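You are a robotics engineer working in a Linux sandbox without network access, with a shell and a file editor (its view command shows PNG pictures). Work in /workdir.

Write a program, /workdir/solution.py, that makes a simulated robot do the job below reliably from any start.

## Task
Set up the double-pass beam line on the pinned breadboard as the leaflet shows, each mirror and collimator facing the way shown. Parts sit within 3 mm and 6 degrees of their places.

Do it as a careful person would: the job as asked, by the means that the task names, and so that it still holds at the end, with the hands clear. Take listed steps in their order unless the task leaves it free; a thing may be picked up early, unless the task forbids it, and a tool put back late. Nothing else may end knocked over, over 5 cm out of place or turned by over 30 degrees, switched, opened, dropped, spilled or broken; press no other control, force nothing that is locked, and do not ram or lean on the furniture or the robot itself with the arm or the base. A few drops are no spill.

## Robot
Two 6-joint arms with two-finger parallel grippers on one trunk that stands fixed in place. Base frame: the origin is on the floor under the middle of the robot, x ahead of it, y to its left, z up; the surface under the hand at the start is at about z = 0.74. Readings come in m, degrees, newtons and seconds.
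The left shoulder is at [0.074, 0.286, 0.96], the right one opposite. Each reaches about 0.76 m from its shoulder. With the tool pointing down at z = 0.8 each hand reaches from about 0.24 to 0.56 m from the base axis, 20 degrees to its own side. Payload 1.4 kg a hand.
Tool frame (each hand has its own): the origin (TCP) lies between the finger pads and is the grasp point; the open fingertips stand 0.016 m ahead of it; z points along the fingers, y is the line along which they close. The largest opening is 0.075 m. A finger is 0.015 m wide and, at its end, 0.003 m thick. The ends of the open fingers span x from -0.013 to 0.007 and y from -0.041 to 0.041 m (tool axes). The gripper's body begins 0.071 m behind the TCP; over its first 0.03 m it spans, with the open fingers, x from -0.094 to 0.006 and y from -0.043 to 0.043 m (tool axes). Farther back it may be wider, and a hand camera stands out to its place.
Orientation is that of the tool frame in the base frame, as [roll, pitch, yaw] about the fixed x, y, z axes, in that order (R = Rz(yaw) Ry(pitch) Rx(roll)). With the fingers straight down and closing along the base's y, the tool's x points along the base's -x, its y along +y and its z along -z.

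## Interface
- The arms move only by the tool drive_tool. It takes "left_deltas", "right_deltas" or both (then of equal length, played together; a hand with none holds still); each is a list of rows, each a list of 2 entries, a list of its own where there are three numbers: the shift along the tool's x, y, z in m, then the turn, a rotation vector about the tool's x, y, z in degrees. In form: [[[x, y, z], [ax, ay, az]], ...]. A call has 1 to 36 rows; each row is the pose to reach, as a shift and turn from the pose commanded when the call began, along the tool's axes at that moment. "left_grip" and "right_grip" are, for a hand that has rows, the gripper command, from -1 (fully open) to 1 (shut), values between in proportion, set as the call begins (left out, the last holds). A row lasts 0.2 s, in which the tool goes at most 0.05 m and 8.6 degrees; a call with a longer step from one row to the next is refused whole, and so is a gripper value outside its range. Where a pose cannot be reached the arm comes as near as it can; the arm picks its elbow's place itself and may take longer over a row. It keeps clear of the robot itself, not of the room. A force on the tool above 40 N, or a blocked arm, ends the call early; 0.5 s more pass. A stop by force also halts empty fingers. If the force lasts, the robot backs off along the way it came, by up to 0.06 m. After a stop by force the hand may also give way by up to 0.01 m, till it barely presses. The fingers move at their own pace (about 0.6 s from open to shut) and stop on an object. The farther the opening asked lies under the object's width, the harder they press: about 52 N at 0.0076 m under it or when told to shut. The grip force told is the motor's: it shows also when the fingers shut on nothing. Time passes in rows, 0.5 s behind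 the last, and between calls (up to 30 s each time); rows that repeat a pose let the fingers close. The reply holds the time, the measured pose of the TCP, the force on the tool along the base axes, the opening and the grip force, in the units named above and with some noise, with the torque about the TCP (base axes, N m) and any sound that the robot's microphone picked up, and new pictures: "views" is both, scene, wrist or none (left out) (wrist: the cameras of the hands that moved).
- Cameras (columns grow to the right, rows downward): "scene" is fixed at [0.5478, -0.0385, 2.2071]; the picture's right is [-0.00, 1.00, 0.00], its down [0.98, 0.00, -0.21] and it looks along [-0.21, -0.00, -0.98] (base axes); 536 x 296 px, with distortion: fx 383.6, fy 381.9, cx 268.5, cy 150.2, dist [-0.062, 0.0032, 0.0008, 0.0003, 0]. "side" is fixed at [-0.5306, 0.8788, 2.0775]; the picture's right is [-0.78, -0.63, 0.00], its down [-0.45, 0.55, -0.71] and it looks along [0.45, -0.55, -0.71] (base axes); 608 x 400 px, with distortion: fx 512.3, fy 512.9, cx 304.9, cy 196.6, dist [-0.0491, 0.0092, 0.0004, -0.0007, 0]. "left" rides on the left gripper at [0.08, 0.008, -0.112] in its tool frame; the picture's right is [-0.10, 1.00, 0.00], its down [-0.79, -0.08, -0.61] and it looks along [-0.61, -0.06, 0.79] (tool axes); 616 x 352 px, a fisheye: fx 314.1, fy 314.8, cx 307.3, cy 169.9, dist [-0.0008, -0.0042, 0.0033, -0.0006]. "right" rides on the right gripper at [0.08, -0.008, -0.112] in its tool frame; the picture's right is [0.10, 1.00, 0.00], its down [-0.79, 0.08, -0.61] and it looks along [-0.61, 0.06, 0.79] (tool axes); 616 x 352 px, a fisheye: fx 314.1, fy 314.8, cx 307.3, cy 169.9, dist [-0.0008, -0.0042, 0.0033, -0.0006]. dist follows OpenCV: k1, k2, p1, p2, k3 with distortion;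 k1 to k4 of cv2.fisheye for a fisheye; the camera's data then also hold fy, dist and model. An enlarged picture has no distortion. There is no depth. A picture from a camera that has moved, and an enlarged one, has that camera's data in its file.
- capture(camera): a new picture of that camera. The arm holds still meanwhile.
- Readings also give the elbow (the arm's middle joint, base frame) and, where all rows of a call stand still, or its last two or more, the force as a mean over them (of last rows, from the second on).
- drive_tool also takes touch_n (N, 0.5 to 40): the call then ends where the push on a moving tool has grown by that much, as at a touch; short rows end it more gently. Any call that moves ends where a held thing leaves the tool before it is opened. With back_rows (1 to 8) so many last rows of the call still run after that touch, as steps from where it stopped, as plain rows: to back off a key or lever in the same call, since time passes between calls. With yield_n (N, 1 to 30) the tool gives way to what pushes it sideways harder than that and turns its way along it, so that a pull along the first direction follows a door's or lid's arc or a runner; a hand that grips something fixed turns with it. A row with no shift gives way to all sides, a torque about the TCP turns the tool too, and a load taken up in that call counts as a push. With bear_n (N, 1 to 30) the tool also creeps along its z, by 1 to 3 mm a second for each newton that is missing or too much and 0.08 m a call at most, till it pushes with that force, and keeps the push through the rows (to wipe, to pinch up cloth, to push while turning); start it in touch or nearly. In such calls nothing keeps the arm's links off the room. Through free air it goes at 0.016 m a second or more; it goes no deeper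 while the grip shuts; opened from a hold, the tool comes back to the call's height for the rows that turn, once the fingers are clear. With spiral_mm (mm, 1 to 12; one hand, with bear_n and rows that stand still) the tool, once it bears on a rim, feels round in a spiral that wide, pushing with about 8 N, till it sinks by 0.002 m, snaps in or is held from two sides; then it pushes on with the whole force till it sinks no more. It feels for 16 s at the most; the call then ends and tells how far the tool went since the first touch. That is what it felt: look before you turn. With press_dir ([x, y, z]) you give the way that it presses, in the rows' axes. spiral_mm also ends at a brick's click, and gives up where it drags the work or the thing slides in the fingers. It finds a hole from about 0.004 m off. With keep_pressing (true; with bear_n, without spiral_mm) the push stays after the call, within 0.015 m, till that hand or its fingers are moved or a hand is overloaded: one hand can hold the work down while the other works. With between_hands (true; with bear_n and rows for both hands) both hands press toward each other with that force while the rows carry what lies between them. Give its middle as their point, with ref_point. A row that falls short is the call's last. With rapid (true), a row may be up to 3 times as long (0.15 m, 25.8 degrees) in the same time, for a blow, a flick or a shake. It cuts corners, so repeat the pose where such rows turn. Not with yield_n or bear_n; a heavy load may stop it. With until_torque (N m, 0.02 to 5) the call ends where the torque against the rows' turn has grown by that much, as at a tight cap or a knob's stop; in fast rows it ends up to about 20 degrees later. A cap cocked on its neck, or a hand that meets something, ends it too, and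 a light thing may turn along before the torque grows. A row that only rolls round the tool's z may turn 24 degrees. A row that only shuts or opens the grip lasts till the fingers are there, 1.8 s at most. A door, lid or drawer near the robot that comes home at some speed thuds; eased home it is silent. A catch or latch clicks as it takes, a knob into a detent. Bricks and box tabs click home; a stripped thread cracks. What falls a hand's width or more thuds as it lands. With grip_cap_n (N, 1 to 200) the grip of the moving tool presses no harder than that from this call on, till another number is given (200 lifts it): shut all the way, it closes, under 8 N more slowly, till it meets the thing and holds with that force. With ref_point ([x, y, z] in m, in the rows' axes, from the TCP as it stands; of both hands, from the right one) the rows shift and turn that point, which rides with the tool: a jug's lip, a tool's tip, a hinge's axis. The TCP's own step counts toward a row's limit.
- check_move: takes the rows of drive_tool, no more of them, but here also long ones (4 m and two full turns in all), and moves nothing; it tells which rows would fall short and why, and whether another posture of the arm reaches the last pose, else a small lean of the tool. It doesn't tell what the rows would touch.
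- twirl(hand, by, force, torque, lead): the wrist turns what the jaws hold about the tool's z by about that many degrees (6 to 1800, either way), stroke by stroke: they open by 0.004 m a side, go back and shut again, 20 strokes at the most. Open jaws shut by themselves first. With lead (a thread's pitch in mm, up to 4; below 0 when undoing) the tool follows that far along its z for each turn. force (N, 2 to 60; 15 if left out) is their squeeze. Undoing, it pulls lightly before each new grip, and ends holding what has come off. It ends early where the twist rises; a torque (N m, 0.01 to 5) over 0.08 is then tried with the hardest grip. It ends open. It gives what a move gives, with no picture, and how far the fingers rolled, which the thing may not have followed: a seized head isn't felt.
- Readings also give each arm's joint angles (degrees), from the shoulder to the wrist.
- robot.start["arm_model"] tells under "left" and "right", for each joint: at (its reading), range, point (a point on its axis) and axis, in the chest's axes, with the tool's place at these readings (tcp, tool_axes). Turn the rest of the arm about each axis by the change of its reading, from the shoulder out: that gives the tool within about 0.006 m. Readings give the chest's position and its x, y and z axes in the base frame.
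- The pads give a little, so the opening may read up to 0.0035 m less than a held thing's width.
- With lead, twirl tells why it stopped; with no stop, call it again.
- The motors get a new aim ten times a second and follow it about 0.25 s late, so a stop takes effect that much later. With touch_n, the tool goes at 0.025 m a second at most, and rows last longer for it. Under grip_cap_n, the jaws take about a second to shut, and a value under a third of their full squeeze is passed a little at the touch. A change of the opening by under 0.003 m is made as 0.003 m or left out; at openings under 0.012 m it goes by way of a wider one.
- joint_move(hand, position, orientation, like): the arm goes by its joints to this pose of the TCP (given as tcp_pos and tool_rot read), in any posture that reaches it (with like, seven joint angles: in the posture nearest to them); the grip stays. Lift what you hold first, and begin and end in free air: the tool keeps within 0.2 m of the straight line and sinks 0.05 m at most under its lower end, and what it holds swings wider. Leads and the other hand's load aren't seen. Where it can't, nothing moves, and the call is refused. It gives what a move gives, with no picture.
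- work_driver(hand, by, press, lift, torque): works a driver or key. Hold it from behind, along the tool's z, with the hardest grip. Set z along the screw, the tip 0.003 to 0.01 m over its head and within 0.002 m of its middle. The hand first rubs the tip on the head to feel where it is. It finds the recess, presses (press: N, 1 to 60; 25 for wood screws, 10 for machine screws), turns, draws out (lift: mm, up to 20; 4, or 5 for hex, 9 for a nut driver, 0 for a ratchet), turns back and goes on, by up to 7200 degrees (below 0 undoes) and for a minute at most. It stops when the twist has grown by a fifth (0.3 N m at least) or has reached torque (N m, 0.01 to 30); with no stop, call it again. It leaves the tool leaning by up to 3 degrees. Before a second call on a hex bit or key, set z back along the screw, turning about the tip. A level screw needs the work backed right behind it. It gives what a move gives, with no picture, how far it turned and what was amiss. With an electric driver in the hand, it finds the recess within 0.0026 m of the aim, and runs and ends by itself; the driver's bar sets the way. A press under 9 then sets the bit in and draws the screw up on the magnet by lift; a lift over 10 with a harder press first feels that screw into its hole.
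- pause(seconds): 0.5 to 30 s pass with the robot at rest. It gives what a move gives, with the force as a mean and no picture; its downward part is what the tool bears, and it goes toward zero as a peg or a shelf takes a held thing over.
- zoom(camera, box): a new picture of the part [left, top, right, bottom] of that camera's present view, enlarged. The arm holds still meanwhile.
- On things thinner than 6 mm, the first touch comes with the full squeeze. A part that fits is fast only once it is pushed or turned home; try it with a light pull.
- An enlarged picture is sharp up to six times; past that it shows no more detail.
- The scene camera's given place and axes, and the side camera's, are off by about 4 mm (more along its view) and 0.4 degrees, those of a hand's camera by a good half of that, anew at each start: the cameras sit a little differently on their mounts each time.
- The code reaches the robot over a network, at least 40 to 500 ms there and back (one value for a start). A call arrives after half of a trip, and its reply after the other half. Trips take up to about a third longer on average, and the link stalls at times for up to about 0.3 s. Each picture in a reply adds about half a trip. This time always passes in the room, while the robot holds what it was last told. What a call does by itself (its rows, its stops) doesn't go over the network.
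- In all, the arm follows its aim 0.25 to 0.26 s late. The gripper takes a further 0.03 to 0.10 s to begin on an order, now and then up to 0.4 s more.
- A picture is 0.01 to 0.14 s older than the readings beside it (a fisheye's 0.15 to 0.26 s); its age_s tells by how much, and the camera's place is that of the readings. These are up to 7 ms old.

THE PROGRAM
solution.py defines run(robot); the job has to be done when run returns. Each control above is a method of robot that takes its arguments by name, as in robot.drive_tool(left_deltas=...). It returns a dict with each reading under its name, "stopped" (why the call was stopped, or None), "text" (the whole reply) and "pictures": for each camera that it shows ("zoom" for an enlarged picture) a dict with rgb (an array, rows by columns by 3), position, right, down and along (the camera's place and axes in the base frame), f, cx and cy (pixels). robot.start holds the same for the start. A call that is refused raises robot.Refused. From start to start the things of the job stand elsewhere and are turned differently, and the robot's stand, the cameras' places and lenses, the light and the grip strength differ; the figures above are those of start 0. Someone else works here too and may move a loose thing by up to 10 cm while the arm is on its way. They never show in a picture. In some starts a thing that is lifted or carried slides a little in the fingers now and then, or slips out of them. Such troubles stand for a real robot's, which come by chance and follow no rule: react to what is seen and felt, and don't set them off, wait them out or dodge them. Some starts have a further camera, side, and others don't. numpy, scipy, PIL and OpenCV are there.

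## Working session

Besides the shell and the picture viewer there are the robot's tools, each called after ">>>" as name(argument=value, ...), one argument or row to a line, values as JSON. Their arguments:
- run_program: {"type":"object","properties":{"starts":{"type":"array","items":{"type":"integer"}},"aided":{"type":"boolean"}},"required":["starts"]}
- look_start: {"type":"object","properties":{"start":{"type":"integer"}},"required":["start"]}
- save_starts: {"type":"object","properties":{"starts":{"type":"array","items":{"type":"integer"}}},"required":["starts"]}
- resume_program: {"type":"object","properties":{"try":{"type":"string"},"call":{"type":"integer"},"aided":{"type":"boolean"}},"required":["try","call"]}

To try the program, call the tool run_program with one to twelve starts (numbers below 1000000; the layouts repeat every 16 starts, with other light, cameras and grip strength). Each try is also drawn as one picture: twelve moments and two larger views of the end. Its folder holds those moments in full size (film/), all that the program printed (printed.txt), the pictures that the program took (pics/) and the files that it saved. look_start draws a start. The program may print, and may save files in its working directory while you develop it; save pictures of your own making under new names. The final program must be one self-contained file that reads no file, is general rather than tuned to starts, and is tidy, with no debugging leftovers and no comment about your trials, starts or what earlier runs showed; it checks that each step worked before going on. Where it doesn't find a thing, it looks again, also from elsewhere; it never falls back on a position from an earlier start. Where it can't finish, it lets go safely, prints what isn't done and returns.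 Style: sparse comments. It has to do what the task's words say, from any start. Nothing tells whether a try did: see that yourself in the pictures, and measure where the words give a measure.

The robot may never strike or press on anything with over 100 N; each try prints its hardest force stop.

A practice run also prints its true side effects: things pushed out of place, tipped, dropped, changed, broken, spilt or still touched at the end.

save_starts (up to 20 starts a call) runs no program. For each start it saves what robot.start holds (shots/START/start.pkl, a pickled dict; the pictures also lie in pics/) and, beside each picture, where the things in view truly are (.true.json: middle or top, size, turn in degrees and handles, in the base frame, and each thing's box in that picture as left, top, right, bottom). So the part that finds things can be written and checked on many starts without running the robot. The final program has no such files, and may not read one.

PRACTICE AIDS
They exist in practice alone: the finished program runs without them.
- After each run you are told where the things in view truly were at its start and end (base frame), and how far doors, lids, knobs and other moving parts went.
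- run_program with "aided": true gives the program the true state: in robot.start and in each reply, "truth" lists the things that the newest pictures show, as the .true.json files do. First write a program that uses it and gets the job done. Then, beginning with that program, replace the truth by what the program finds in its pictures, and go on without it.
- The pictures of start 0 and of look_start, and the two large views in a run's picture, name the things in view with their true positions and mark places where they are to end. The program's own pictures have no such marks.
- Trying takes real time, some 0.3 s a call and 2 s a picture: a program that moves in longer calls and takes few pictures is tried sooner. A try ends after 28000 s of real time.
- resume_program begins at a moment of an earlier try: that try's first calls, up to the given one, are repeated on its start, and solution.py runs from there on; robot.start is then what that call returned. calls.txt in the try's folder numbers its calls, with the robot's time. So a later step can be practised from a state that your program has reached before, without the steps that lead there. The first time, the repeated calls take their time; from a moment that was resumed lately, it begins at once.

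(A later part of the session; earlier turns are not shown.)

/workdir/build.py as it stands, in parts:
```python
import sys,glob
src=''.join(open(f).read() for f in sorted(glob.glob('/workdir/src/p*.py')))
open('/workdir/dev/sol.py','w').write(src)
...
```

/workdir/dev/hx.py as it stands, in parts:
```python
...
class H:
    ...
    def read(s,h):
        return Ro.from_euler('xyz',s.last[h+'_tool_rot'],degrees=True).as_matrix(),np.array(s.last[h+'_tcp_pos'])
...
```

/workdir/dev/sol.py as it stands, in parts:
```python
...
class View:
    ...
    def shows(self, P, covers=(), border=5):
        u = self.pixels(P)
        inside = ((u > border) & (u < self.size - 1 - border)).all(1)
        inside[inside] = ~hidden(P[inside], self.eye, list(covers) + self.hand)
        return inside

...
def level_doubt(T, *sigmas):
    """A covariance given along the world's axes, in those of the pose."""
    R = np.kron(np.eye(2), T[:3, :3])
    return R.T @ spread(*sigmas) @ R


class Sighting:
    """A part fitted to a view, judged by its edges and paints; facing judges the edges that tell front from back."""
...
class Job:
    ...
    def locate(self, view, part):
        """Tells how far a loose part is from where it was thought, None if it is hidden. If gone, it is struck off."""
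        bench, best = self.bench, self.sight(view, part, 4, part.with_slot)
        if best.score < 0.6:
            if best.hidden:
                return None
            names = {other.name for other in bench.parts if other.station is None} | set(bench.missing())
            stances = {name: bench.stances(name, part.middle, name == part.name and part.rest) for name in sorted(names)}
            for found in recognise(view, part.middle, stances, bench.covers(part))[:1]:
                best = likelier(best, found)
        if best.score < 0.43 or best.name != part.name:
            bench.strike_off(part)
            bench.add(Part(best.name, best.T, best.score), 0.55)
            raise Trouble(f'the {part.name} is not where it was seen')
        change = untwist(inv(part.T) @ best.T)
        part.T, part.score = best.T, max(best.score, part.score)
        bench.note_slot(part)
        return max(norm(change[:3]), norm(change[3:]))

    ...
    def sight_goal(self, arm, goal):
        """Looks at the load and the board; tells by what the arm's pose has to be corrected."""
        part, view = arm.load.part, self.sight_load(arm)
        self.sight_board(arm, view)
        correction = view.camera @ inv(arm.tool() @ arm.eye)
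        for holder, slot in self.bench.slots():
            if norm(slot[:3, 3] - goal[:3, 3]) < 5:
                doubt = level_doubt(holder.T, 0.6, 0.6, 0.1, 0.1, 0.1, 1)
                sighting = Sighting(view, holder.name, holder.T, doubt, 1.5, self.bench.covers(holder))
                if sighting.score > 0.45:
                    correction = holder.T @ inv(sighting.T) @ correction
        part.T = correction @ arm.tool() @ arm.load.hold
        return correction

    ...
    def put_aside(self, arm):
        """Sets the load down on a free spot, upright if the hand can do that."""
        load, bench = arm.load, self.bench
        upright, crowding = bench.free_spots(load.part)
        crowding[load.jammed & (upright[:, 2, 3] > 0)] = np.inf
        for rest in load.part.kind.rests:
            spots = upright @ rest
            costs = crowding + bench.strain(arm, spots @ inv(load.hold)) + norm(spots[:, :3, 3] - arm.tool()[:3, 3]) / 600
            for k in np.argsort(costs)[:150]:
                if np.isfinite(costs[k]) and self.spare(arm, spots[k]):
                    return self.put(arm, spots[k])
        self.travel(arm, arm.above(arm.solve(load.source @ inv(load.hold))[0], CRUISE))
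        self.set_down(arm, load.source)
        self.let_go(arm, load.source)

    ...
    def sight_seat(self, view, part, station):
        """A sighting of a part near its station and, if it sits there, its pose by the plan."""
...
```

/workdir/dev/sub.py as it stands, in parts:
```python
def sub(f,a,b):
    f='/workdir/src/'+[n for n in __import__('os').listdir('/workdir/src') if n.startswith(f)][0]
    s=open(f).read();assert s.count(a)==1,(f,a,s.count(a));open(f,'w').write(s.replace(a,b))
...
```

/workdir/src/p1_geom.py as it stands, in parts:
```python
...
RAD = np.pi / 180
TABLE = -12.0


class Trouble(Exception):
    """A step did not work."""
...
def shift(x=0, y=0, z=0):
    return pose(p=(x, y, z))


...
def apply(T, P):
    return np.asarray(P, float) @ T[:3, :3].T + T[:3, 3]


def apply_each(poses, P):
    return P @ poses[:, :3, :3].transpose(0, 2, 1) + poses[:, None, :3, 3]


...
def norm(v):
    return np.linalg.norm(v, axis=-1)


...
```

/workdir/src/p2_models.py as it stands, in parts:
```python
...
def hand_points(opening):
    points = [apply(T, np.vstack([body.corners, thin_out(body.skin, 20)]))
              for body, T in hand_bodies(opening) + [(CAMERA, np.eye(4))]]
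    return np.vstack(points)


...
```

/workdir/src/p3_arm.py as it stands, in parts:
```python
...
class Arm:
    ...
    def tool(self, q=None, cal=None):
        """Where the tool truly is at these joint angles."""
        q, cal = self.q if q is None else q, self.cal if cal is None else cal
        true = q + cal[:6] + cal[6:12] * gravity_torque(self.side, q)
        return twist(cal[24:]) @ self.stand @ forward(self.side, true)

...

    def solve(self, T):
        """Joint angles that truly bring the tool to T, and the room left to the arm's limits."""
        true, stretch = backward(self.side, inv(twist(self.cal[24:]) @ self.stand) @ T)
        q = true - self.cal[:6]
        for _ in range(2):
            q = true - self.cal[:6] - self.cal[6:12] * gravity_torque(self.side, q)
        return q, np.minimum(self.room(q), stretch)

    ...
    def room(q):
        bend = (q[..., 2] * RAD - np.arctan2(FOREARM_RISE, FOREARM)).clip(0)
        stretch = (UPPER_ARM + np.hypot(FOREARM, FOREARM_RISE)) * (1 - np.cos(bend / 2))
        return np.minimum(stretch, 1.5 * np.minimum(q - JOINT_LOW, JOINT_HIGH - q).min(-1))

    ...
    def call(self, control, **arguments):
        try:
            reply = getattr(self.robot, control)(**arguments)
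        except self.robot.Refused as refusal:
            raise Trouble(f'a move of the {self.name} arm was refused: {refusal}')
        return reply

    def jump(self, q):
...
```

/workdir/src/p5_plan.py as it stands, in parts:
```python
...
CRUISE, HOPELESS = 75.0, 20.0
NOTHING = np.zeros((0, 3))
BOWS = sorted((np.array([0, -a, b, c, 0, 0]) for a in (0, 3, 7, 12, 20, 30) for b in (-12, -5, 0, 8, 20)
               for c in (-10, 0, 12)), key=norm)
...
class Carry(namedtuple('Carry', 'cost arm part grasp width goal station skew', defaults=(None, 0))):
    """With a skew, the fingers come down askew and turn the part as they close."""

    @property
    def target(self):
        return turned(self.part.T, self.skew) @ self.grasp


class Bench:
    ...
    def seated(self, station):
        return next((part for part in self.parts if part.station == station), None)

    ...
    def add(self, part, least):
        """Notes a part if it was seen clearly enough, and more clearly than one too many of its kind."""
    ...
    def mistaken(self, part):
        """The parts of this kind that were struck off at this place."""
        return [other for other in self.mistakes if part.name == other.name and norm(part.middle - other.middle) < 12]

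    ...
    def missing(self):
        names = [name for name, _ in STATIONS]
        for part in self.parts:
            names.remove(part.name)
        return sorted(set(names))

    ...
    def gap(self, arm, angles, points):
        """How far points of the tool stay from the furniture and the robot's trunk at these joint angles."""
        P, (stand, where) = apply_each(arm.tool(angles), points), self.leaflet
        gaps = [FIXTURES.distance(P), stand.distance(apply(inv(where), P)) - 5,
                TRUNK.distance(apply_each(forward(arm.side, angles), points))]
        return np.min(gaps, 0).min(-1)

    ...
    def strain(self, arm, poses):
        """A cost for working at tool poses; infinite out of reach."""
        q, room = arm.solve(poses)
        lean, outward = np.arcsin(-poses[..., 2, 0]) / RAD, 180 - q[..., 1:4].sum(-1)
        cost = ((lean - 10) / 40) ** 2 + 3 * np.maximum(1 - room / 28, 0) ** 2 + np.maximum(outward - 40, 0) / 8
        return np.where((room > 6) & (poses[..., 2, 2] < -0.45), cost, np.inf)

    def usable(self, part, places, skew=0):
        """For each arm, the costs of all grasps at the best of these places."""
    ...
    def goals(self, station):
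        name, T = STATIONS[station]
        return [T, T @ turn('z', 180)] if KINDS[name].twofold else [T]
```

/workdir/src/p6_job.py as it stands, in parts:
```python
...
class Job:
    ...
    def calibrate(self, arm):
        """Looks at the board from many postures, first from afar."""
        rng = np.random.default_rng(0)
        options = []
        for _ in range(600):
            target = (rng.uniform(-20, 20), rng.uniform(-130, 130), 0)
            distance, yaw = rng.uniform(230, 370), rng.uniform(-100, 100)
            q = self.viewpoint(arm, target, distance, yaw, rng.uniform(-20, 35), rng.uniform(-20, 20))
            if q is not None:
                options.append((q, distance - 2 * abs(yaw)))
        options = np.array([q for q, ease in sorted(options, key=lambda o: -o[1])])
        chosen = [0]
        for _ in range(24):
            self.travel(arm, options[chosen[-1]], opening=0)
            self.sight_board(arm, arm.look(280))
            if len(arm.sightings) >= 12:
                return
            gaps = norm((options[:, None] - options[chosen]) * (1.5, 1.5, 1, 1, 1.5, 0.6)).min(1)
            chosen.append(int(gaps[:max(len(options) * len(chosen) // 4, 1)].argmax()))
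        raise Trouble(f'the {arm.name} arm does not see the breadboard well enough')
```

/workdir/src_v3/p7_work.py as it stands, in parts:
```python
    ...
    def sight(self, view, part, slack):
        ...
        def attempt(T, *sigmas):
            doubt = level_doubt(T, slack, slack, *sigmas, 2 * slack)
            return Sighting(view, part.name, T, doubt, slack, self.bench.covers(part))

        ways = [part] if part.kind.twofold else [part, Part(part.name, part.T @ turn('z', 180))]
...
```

```bash
cd /workdir/dev; cat t30.py t6.py | head -80; cat rec.py res.py
```

```text
"""planner with random joint offsets and one part moved"""
from t6 import *
for seed in range(int(sys.argv[1]),int(sys.argv[2])):
    s=seed%16;w,b=world(s);rng=np.random.default_rng(seed);t=time.time();n=0;out=[]
    if seed>15:
        for a in w.arms: a.cal[:6]=rng.normal(0,1.7,6)
        p=w.parts[rng.choice([i for i,p in enumerate(w.parts) if p.name not in HOLDER_OF])]
        for _ in range(50):
            a=rng.uniform(0,6.3);T=turned(shift(*rng.uniform(30,100)*np.array([np.cos(a),np.sin(a)]))@p.T,rng.uniform(-30,30))
            if not on_board(T[:3,3],35) and all(norm((o.T-T)[:2,3])>62 for o in w.parts if o is not p) and -345<T[1,3]<385 and T[0,3]+b[0]>215 and w.leaflet[0].distance(apply(inv(w.leaflet[1]),T[:3,3]))>35: p.T=T;break
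    while c:=w.next_carry():
        n+=1
        if c.cost>4: out.append(desc(c))
        c.part.T=c.goal;c.part.station=c.station;c.part.carries+=1
    print(seed,s,n,round(time.time()-t),'s','; '.join(out)[:200],'LEFT'*any(p.station is None for p in w.parts),[(p.name,(p.T[:2,3]+b[:2]).round().tolist(),round(heading(p.T))) for p in w.parts if p.station is None] or '',flush=True)
from fake import *
import sys
LEAF={**pickle.load(open('/workdir/dev/leaf0.pkl','rb')),**pickle.load(open('/workdir/dev/leaf1.pkl','rb')),0:shift(185,-20,TABLE),10:shift(185,-20,TABLE)}
def world(s):
    class R: start=pickle.load(open(f'../shots/{s}/start.pkl','rb'))
    b=truth.board(truth.layout(s));arms=[Arm(R,n,shift(*-b)) for n in('right','left')];w=Bench(arms)
    for p in trueparts(s): w.add(p,0)
    w.leaflet=(leaflet_stand(215),LEAF[s]);return w,b
def desc(c):
    T=c.goal@c.grasp;S=turned(c.part.T,c.skew)@c.grasp
    return f"{c.part.name[:8]}>{c.station} {c.arm.name[0]} c{c.cost:.1f} tilt{np.degrees(np.arccos(-S[2,2])):.0f}/{np.degrees(np.arccos(-T[2,2])):.0f} w{c.width:.0f} room{c.arm.solve(S)[1]:.0f}/{c.arm.solve(T)[1]:.0f}"+(f' skew{c.skew}' if c.skew else '')
if __name__=='__main__':
  for s in map(int,sys.argv[1:]):
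    w,b=world(s);t=time.time();n=0;out=[]
    while c:=w.next_carry():
        n+=1
        if c.cost>4 or c.station is None: out.append(desc(c))
        c.part.T=c.goal;c.part.station=c.station;c.part.carries+=1
    print(s,b[:2].round(),n,'carries',round(time.time()-t),'s','; '.join(out),'LEFT',[(p.name,(p.T[:2,3]+b[:2]).round().tolist(),round(heading(p.T))) for p in w.parts if p.station is None],flush=True)
import pickle,time,sys,traceback,numpy as np
np.set_printoptions(precision=2,suppress=True,linewidth=200)
class Rec:
    def __init__(s,r): s.r=r;s.start=r.start;s.Refused=r.Refused;s.f=open('calls.pkl','wb');pickle.dump(r.start,s.f);s.n=0;s.truth=r.start.get('truth');s.t=0
    def __getattr__(s,name):
        def call(**kw):
            t=time.time()
            try: out=getattr(s.r,name)(**kw)
            except s.Refused as e:
                pickle.dump((name,kw,('refused',str(e))),s.f);raise
            s.t+=time.time()-t
            s.n+=1;pickle.dump((name,kw,out),s.f);s.f.flush()
            if out.get('truth'): s.truth=out['truth']
            return out
        return call
class Refused(Exception): pass
class Replay:
    Refused=Refused
    def __init__(s,run): s.f=open(f'/workdir/runs/{run}/calls.pkl','rb');s.start=pickle.load(s.f);s.n=0;s.truth=s.start.get('truth')
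    def __getattr__(s,name):
        def call(**kw):
            n,k,out=pickle.load(s.f);s.n+=1;s.kw=k
            assert n==name,(s.n,n,name)
            if isinstance(out,tuple): raise Refused(out[1])
            if out.get('truth'): s.truth=out['truth']
            return out
        return call
"""rebuilds the job's state at call N of a recorded run (with that run's code), then hands over to the live robot"""
from rec import *
import importlib.util,os
class Reached(BaseException): pass
def rebuild(run,N):
    spec=importlib.util.spec_from_file_location('old',f'/workdir/runs/{run}/sol.py');old=importlib.util.module_from_spec(spec);sys.modules['old']=old;spec.loader.exec_module(old)
    c=f'/workdir/runs/{run}/state{N}.pkl'
    if os.path.exists(c): return old,pickle.load(open(c,'rb'))
    class R(Replay):
        def __getattr__(s,name):
            if s.n>=N: raise Reached
            return Replay.__getattr__(s,name)
    import io,contextlib
    j=old.Job(R(run))
    with contextlib.redirect_stdout(io.StringIO()):
        try: getattr(j,'prepare',int)();j.work()
        except Reached: pass
    for a in j.arms: a.robot=None
    j.overhead.robot=None
    pickle.dump(j,open(c,'wb'));return old,j
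def attach(j,r):
    for a in j.arms: a.robot=r
    j.overhead.robot=r
if __name__=='__main__': old,j=rebuild(sys.argv[1],int(sys.argv[2]));a=j.active;print(a.name,a.load and a.load.part.name,a.q)
```

```bash
cd /workdir/dev; export OMP_NUM_THREADS=1 OPENBLAS_NUM_THREADS=1; sed -i 's/^        c.part.T=c.goal;c.part.station=c.station;c.part.carries+=1/        assert c.station is None or not w.taken(c.part,c.station)\n&/' t6.py; (timeout 560 python3 t6.py 0 1 2 3 4 5 6 7 > /tmp/a.txt 2>&1 &); timeout 560 python3 t6.py 8 9 10 11 12 13 14 15 > /tmp/b.txt 2>&1; sleep 20; cat /tmp/a.txt /tmp/b.txt | cut -c1-420
```

```text
0 [458. -60.] 20 carries 27 s iris>None l c2.8 tilt45/45 w7 room12/66; modulato>None r c1.5 tilt0/0 w24 room44/33; end mirr>None l c2.0 tilt10/10 w28 room78/47 LEFT []
1 [508.  40.] 19 carries 11 s input co>None r c2.1 tilt35/35 w30 room23/26; end mirr>None l c2.0 tilt10/10 w28 room47/60 LEFT []
2 [558. -10.] 20 carries 7 s input co>None l c2.3 tilt40/40 w30 room14/49; modulato>None r c2.9 tilt30/30 w30 room62/31; end mirr>None l c3.6 tilt10/10 w28 room83/32 LEFT []
3 [ 458. -110.] 17 carries 9 s  LEFT []
4 [508. -60.] 17 carries 7 s  LEFT []
5 [558. -60.] 22 carries 17 s holder>None l c3.8 tilt55/55 w14 room23/37 skew30; input co>None l c2.3 tilt35/35 w30 room30/62; splitter>None r c3.1 tilt5/5 w24 room64/54; iris>None l c1.8 tilt15/15 w7 room33/83; end mirr>None l c3.5 tilt10/10 w28 room69/30 LEFT []
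6 [608. -60.] 20 carries 7 s isolator>None l c4.9 tilt55/55 w28 room15/39 skew-15; end mirr>None l c5.2 tilt10/10 w28 room68/31; shutter>None l c1.3 tilt15/15 w14 room34/80; red fram>13 r c4.4 tilt50/50 w6 room95/11 LEFT []
7 [ 458. -110.] 17 carries 11 s  LEFT []
8 [558.  40.] 21 carries 22 s output c>None r c3.4 tilt55/55 w30 room15/37; input co>None l c1.2 tilt10/10 w14 room67/33; end mirr>None l c4.1 tilt10/10 w28 room53/89; red fram>None r c1.7 tilt25/25 w6 room73/31 LEFT []
9 [558. -60.] 21 carries 7 s input co>None l c5.2 tilt60/60 w30 room18/30; modulato>None r c3.0 tilt35/35 w30 room13/43; holder>None l c2.0 tilt10/10 w14 room71/55; end mirr>None l c3.6 tilt10/10 w28 room68/40 LEFT []
10 [408.  40.] 19 carries 26 s isolator>None r c2.5 tilt20/20 w28 room59/57; end mirr>None l c2.1 tilt5/5 w28 room35/66 LEFT []
11 [508.  90.] 19 carries 10 s end mirr>None l c2.7 tilt10/10 w28 room90/61; red fram>None r c1.4 tilt25/25 w6 room99/33 LEFT []
12 [458. -60.] 17 carries 13 s  LEFT []
13 [ 508. -110.] 18 carries 14 s end mirr>None l c1.9 tilt10/10 w28 room74/75 LEFT []
14 [ 458. -110.] 18 carries 14 s end mirr>None l c1.9 tilt10/10 w28 room87/58 LEFT []
15 [508. -10.] 18 carries 8 s input co>None l c2.8 tilt45/45 w14 room13/40 skew-15 LEFT []
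```

```bash
cd /workdir; for f in src/*.py; do awk -v f=$f 'length>120{print f":"NR": "$0}' $f; done; cat > dev/unused.py <<'E'
import ast,collections
src=open('/workdir/dev/sol.py').read();t=ast.parse(src)
loads=collections.Counter()
for n in ast.walk(t):
    if isinstance(n,ast.Name) and isinstance(n.ctx,ast.Load): loads[n.id]+=1
    if isinstance(n,ast.Attribute) and isinstance(n.ctx,ast.Load): loads[n.attr]+=1
for n in ast.walk(t):
    names=[]
    if isinstance(n,(ast.FunctionDef,ast.ClassDef)): names=[n.name]
    elif isinstance(n,ast.Name) and isinstance(n.ctx,ast.Store): names=[n.id]
    elif isinstance(n,ast.Attribute) and isinstance(n.ctx,ast.Store): names=[n.attr]
    elif isinstance(n,ast.alias): names=[n.asname or n.name]
    for x in names:
        if not loads[x] and x not in('_','__init__','run'): print('unused',x,getattr(n,'lineno',''))
for f in ast.walk(t):
    if isinstance(f,ast.FunctionDef):
        L={n.id for n in ast.walk(f) if isinstance(n,ast.Name) and isinstance(n.ctx,ast.Load)}
        for n in ast.walk(f):
            x=n.id if isinstance(n,ast.Name) and isinstance(n.ctx,ast.Store) else n.arg if isinstance(n,ast.arg) else None
            if x and x not in L and x not in('_','self'): print('local',f.name,x,n.lineno)
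E
python3 dev/unused.py
```

```text
src/p2_models.py:214:     'modulator': Kind([(block(-11.9, 11.9, -15, 15, 8, 44, 1.4, 0.8), 'purple'), (rod(2, 44, 51.5, 0, 0, 3.4, 12), None)],
src/p3_arm.py:272:         circles = np.hstack([0 * k] * 3 + [1.8 * np.cos(k * np.pi / 3), 1.8 * np.sin(k * np.pi / 3), 1.5 * np.sin(k * np.pi / 4)])
src/p5_plan.py:101:         clouds = [(apply(inv(T), np.vstack(others + [NOTHING])), 3.5), (apply(inv(T) @ where, part.kind.body.skin), 1.5)]
src/p5_plan.py:179:         return [(part, part.T @ shift(z=8)) for part in self.parts if part.name == 'holder' and part.station is not None]
src/p5_plan.py:182:         """For upright spots: lower bounds of the cost of carrying on to the station, and a function for the true one."""
src/p5_plan.py:187:                 for arm, costs in self.usable(upright, self.goals(station)).items() for k in np.flatnonzero(costs < HOPELESS)]
src/p5_plan.py:207:                      for arm, costs in self.usable(part, [part.T], skew).items() for k in np.flatnonzero(costs < HOPELESS)]
src/p6_job.py:48:             if found.explained > 0.3 and (close or not bench.mistaken(part)) and bench.add(part, 0.5 if part.rest else 0.44):
src/p6_job.py:103:         points = np.vstack([hand_points(round(max(arm.opening, opening or 0))), arm.load.points if arm.load else NOTHING])
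src/p6_job.py:108:             return np.c_[apply_each(arm.tool(way), points)[..., 2].min(1), self.bench.gap(arm, way, points), arm.room(way)]
src/p6_job.py:133:         clear = apply(T, hand_points(0))[:, 2].min() > CRUISE + 20 and self.bench.gap(arm, q[None], hand_points(0))[0] > 20
src/p7_work.py:19:             return Sighting(view, part.name, T, level_doubt(T, slack, slack, *sigmas, 2 * slack), slack, covers, with_slot)
src/p7_work.py:33:             stances = {name: bench.stances(name, part.middle, name == part.name and part.rest) for name in sorted(names)}
src/p7_work.py:212:             costs = crowding + bench.strain(arm, spots @ inv(load.hold)) + norm(spots[:, :3, 3] - arm.tool()[:3, 3]) / 600
src/p7_work.py:254:             part.T, part.station, part.score = (sighting.T, None, sighting.score) if home is None else (home, station, 1.0)
src/p7_work.py:286:             for part in [part for part in unchecked if view and view.shows(apply(part.T, part.kind.body.corners)).all()]:
unused ease 1579
local calibrate ease 1579
```

```bash
cd /workdir/dev; cat > e2.py <<'E'
from sub import *
sub('p2',"""'purple'), (rod(2, 44, 51.5, 0, 0, 3.4, 12), None)],""","""'purple'),
                       (rod(2, 44, 51.5, 0, 0, 3.4, 12), None)],""")
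sub('p3',"""        circles = np.hstack([0 * k] * 3 + [1.8 * np.cos(k * np.pi / 3), 1.8 * np.sin(k * np.pi / 3), 1.5 * np.sin(k * np.pi / 4)])
""","""        circles = (0, 0, 0, 1.8, 1.8, 1.5) * np.sin((k * (0, 0, 0, 60, 60, 45) + (0, 0, 0, 90, 0, 0)) * RAD)
""")
sub('p5',"""        clouds = [(apply(inv(T), np.vstack(others + [NOTHING])), 3.5), (apply(inv(T) @ where, part.kind.body.skin), 1.5)]
""","""        clouds = [(apply(inv(T), np.vstack(others + [NOTHING])), 3.5),
                  (apply(inv(T) @ where, part.kind.body.skin), 1.5)]
""")
sub('p5',"""        return [(part, part.T @ shift(z=8)) for part in self.parts if part.name == 'holder' and part.station is not None]
""","""        return [(part, part.T @ shift(z=8)) for k in HOLDER_OF.values() if (part := self.seated(k))]
""")
sub('p5','''"""For upright spots: lower bounds of the cost of carrying on to the station, and a function for the true one."""''','''"""For upright spots: lower bounds of the cost of going on to the station, and a function for the true one."""''')
sub('p5',"""                for arm, costs in self.usable(upright, self.goals(station)).items() for k in np.flatnonzero(costs < HOPELESS)]""",
"""                for arm, costs in self.usable(upright, self.goals(station)).items()
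                for k in np.flatnonzero(costs < HOPELESS)]""")
sub('p5',"""                     for arm, costs in self.usable(part, [part.T], skew).items() for k in np.flatnonzero(costs < HOPELESS)]""",
"""                     for arm, costs in self.usable(part, [part.T], skew).items()
                     for k in np.flatnonzero(costs < HOPELESS)]""")
sub('p6',"""            if found.explained > 0.3 and (close or not bench.mistaken(part)) and bench.add(part, 0.5 if part.rest else 0.44):
""","""            credible = found.explained > 0.3 and (close or not bench.mistaken(part))
            if credible and bench.add(part, 0.5 if part.rest else 0.44):
""")
sub('p6',"""        points = np.vstack([hand_points(round(max(arm.opening, opening or 0))), arm.load.points if arm.load else NOTHING])
""","""        points = np.vstack([hand_points(round(max(arm.opening, opening or 0))), arm.load_points])
""")
sub('p6',"""            return np.c_[apply_each(arm.tool(way), points)[..., 2].min(1), self.bench.gap(arm, way, points), arm.room(way)]
""","""            heights = apply_each(arm.tool(way), points)[..., 2].min(1)
            return np.c_[heights, self.bench.gap(arm, way, points), arm.room(way)]
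""")
sub('p6',"""        clear = apply(T, hand_points(0))[:, 2].min() > CRUISE + 20 and self.bench.gap(arm, q[None], hand_points(0))[0] > 20
        return q if clear and room > 20 else None
""","""        height = apply(T, hand_points(0))[:, 2].min() - CRUISE
        return q if min(room, height, self.bench.gap(arm, q[None], hand_points(0))[0]) > 20 else None
""")
sub('p6',"[q for q, ease in sorted(","[q for q, _ in sorted(")
sub('p7',"arm.load.points if arm.load else NOTHING","arm.load_points")
sub('p3',"""    def solve(self, T):""","""    @property
    def load_points(self):
        return self.load.points if self.load else NOTHING

    def solve(self, T):""")
sub('p5',"NOTHING = np.zeros((0, 3))\n","")
sub('p1',"TABLE = -12.0\n","TABLE = -12.0\nNOTHING = np.zeros((0, 3))\n")
sub('p7',"""            return Sighting(view, part.name, T, level_doubt(T, slack, slack, *sigmas, 2 * slack), slack, covers, with_slot)
""","""            doubt = level_doubt(T, slack, slack, *sigmas, 2 * slack)
            return Sighting(view, part.name, T, doubt, slack, covers, with_slot)
""")
sub('p7',"""            names = {other.name for other in bench.parts if other.station is None} | set(bench.missing())
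            stances = {name: bench.stances(name, part.middle, name == part.name and part.rest) for name in sorted(names)}
""","""            names = sorted({other.name for other in bench.parts if other.station is None} | set(bench.missing()))
            stances = {name: bench.stances(name, part.middle, name == part.name and part.rest) for name in names}
""")
sub('p7',"""        for rest in load.part.kind.rests:
            spots = upright @ rest
            costs = crowding + bench.strain(arm, spots @ inv(load.hold)) + norm(spots[:, :3, 3] - arm.tool()[:3, 3]) / 600
""","""        way = norm(upright[:, :3, 3] - arm.tool()[:3, 3])
        for rest in load.part.kind.rests:
            spots = upright @ rest
            costs = crowding + way / 600 + bench.strain(arm, spots @ inv(load.hold))
""")
sub('p7',"""        if sighting.score > 0.45:
            part.T, part.station, part.score = (sighting.T, None, sighting.score) if home is None else (home, station, 1.0)
        return sighting.score > 0.45
""","""        if sighting.score < 0.45:
            return False
        part.T, part.station, part.score = (sighting.T, None, sighting.score) if home is None else (home, station, 1)
        return True
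""")
sub('p7',"""            for part in [part for part in unchecked if view and view.shows(apply(part.T, part.kind.body.corners)).all()]:
                sighting, home = self.sight_seat(view, part, part.station)
                if sighting.score > 0.55 and home is not None:
                    unchecked.remove(part)
""","""            for part in list(unchecked):
                if view and view.shows(apply(part.T, part.kind.body.corners)).all():
                    sighting, home = self.sight_seat(view, part, part.station)
                    if sighting.score > 0.55 and home is not None:
                        unchecked.remove(part)
""")
sub('p3',"""            reply = getattr(self.robot, control)(**arguments)
        except self.robot.Refused as refusal:
            raise Trouble(f'a move of the {self.name} arm was refused: {refusal}')
        return reply
""","""            return getattr(self.robot, control)(**arguments)
        except self.robot.Refused as refusal:
            raise Trouble(f'a move of the {self.name} arm was refused: {refusal}') from refusal
""")
E
python3 e2.py; cd ..; tail -c 100 src/p5_plan.py | od -c | tail -3; python3 - <<'E'
import glob
for f in sorted(glob.glob('/workdir/src/p*.py')):
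    s=open(f).read();print(f,repr(s[:30]),repr(s[-30:]))
E
```

```text
0000120   e   ]   .   t   w   o   f   o   l   d       e   l   s   e    
0000140   [   T   ]  \n
0000144
/workdir/src/p1_geom.py '"""Sets up the double-pass bea' 'ye), margin)\n    return out\n\n\n'
/workdir/src/p2_models.py '# ----------------------------' '2.5 and norm(off[3:]) < 4.5\n\n\n'
/workdir/src/p3_arm.py '# ----------------------------' 'gin) for body, at in limbs]\n\n\n'
/workdir/src/p4a_vision.py '# ----------------------------' 's for c in arm.covers(12)])\n\n\n'
/workdir/src/p4b_find.py '# ----------------------------' 'rast.max() > 0.12 else None\n\n\n'
/workdir/src/p5_plan.py '# ----------------------------' ' KINDS[name].twofold else [T]\n'
/workdir/src/p6_job.py '# ----------------------------' " the breadboard well enough')\n"
/workdir/src/p7_work.py '\n\n    def overlook(self, arm, ' 'int(trouble)\n    job.finish()\n'
```

```bash
cd /workdir; printf '\n\n' >> src/p5_plan.py; sed -i '1d' src/p7_work.py; python3 build.py; awk 'length>120' dev/sol.py; python3 dev/unused.py; cd dev; export OMP_NUM_THREADS=1; timeout 300 python3 t6.py 11 | cut -c1-200; cat ../solution.py; rm -f ../runs/025*/views.pkl.bak; df -h /workdir | tail -1
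```

```text
11 [508.  90.] 19 carries 19 s end mirr>None l c2.7 tilt10/10 w28 room90/61; red fram>None r c1.4 tilt25/25 w6 room99/33 LEFT []
import sys; sys.path.insert(0,'/workdir/dev')
from drive import run
/dev/vda        252G   19G   63G  23% /
```

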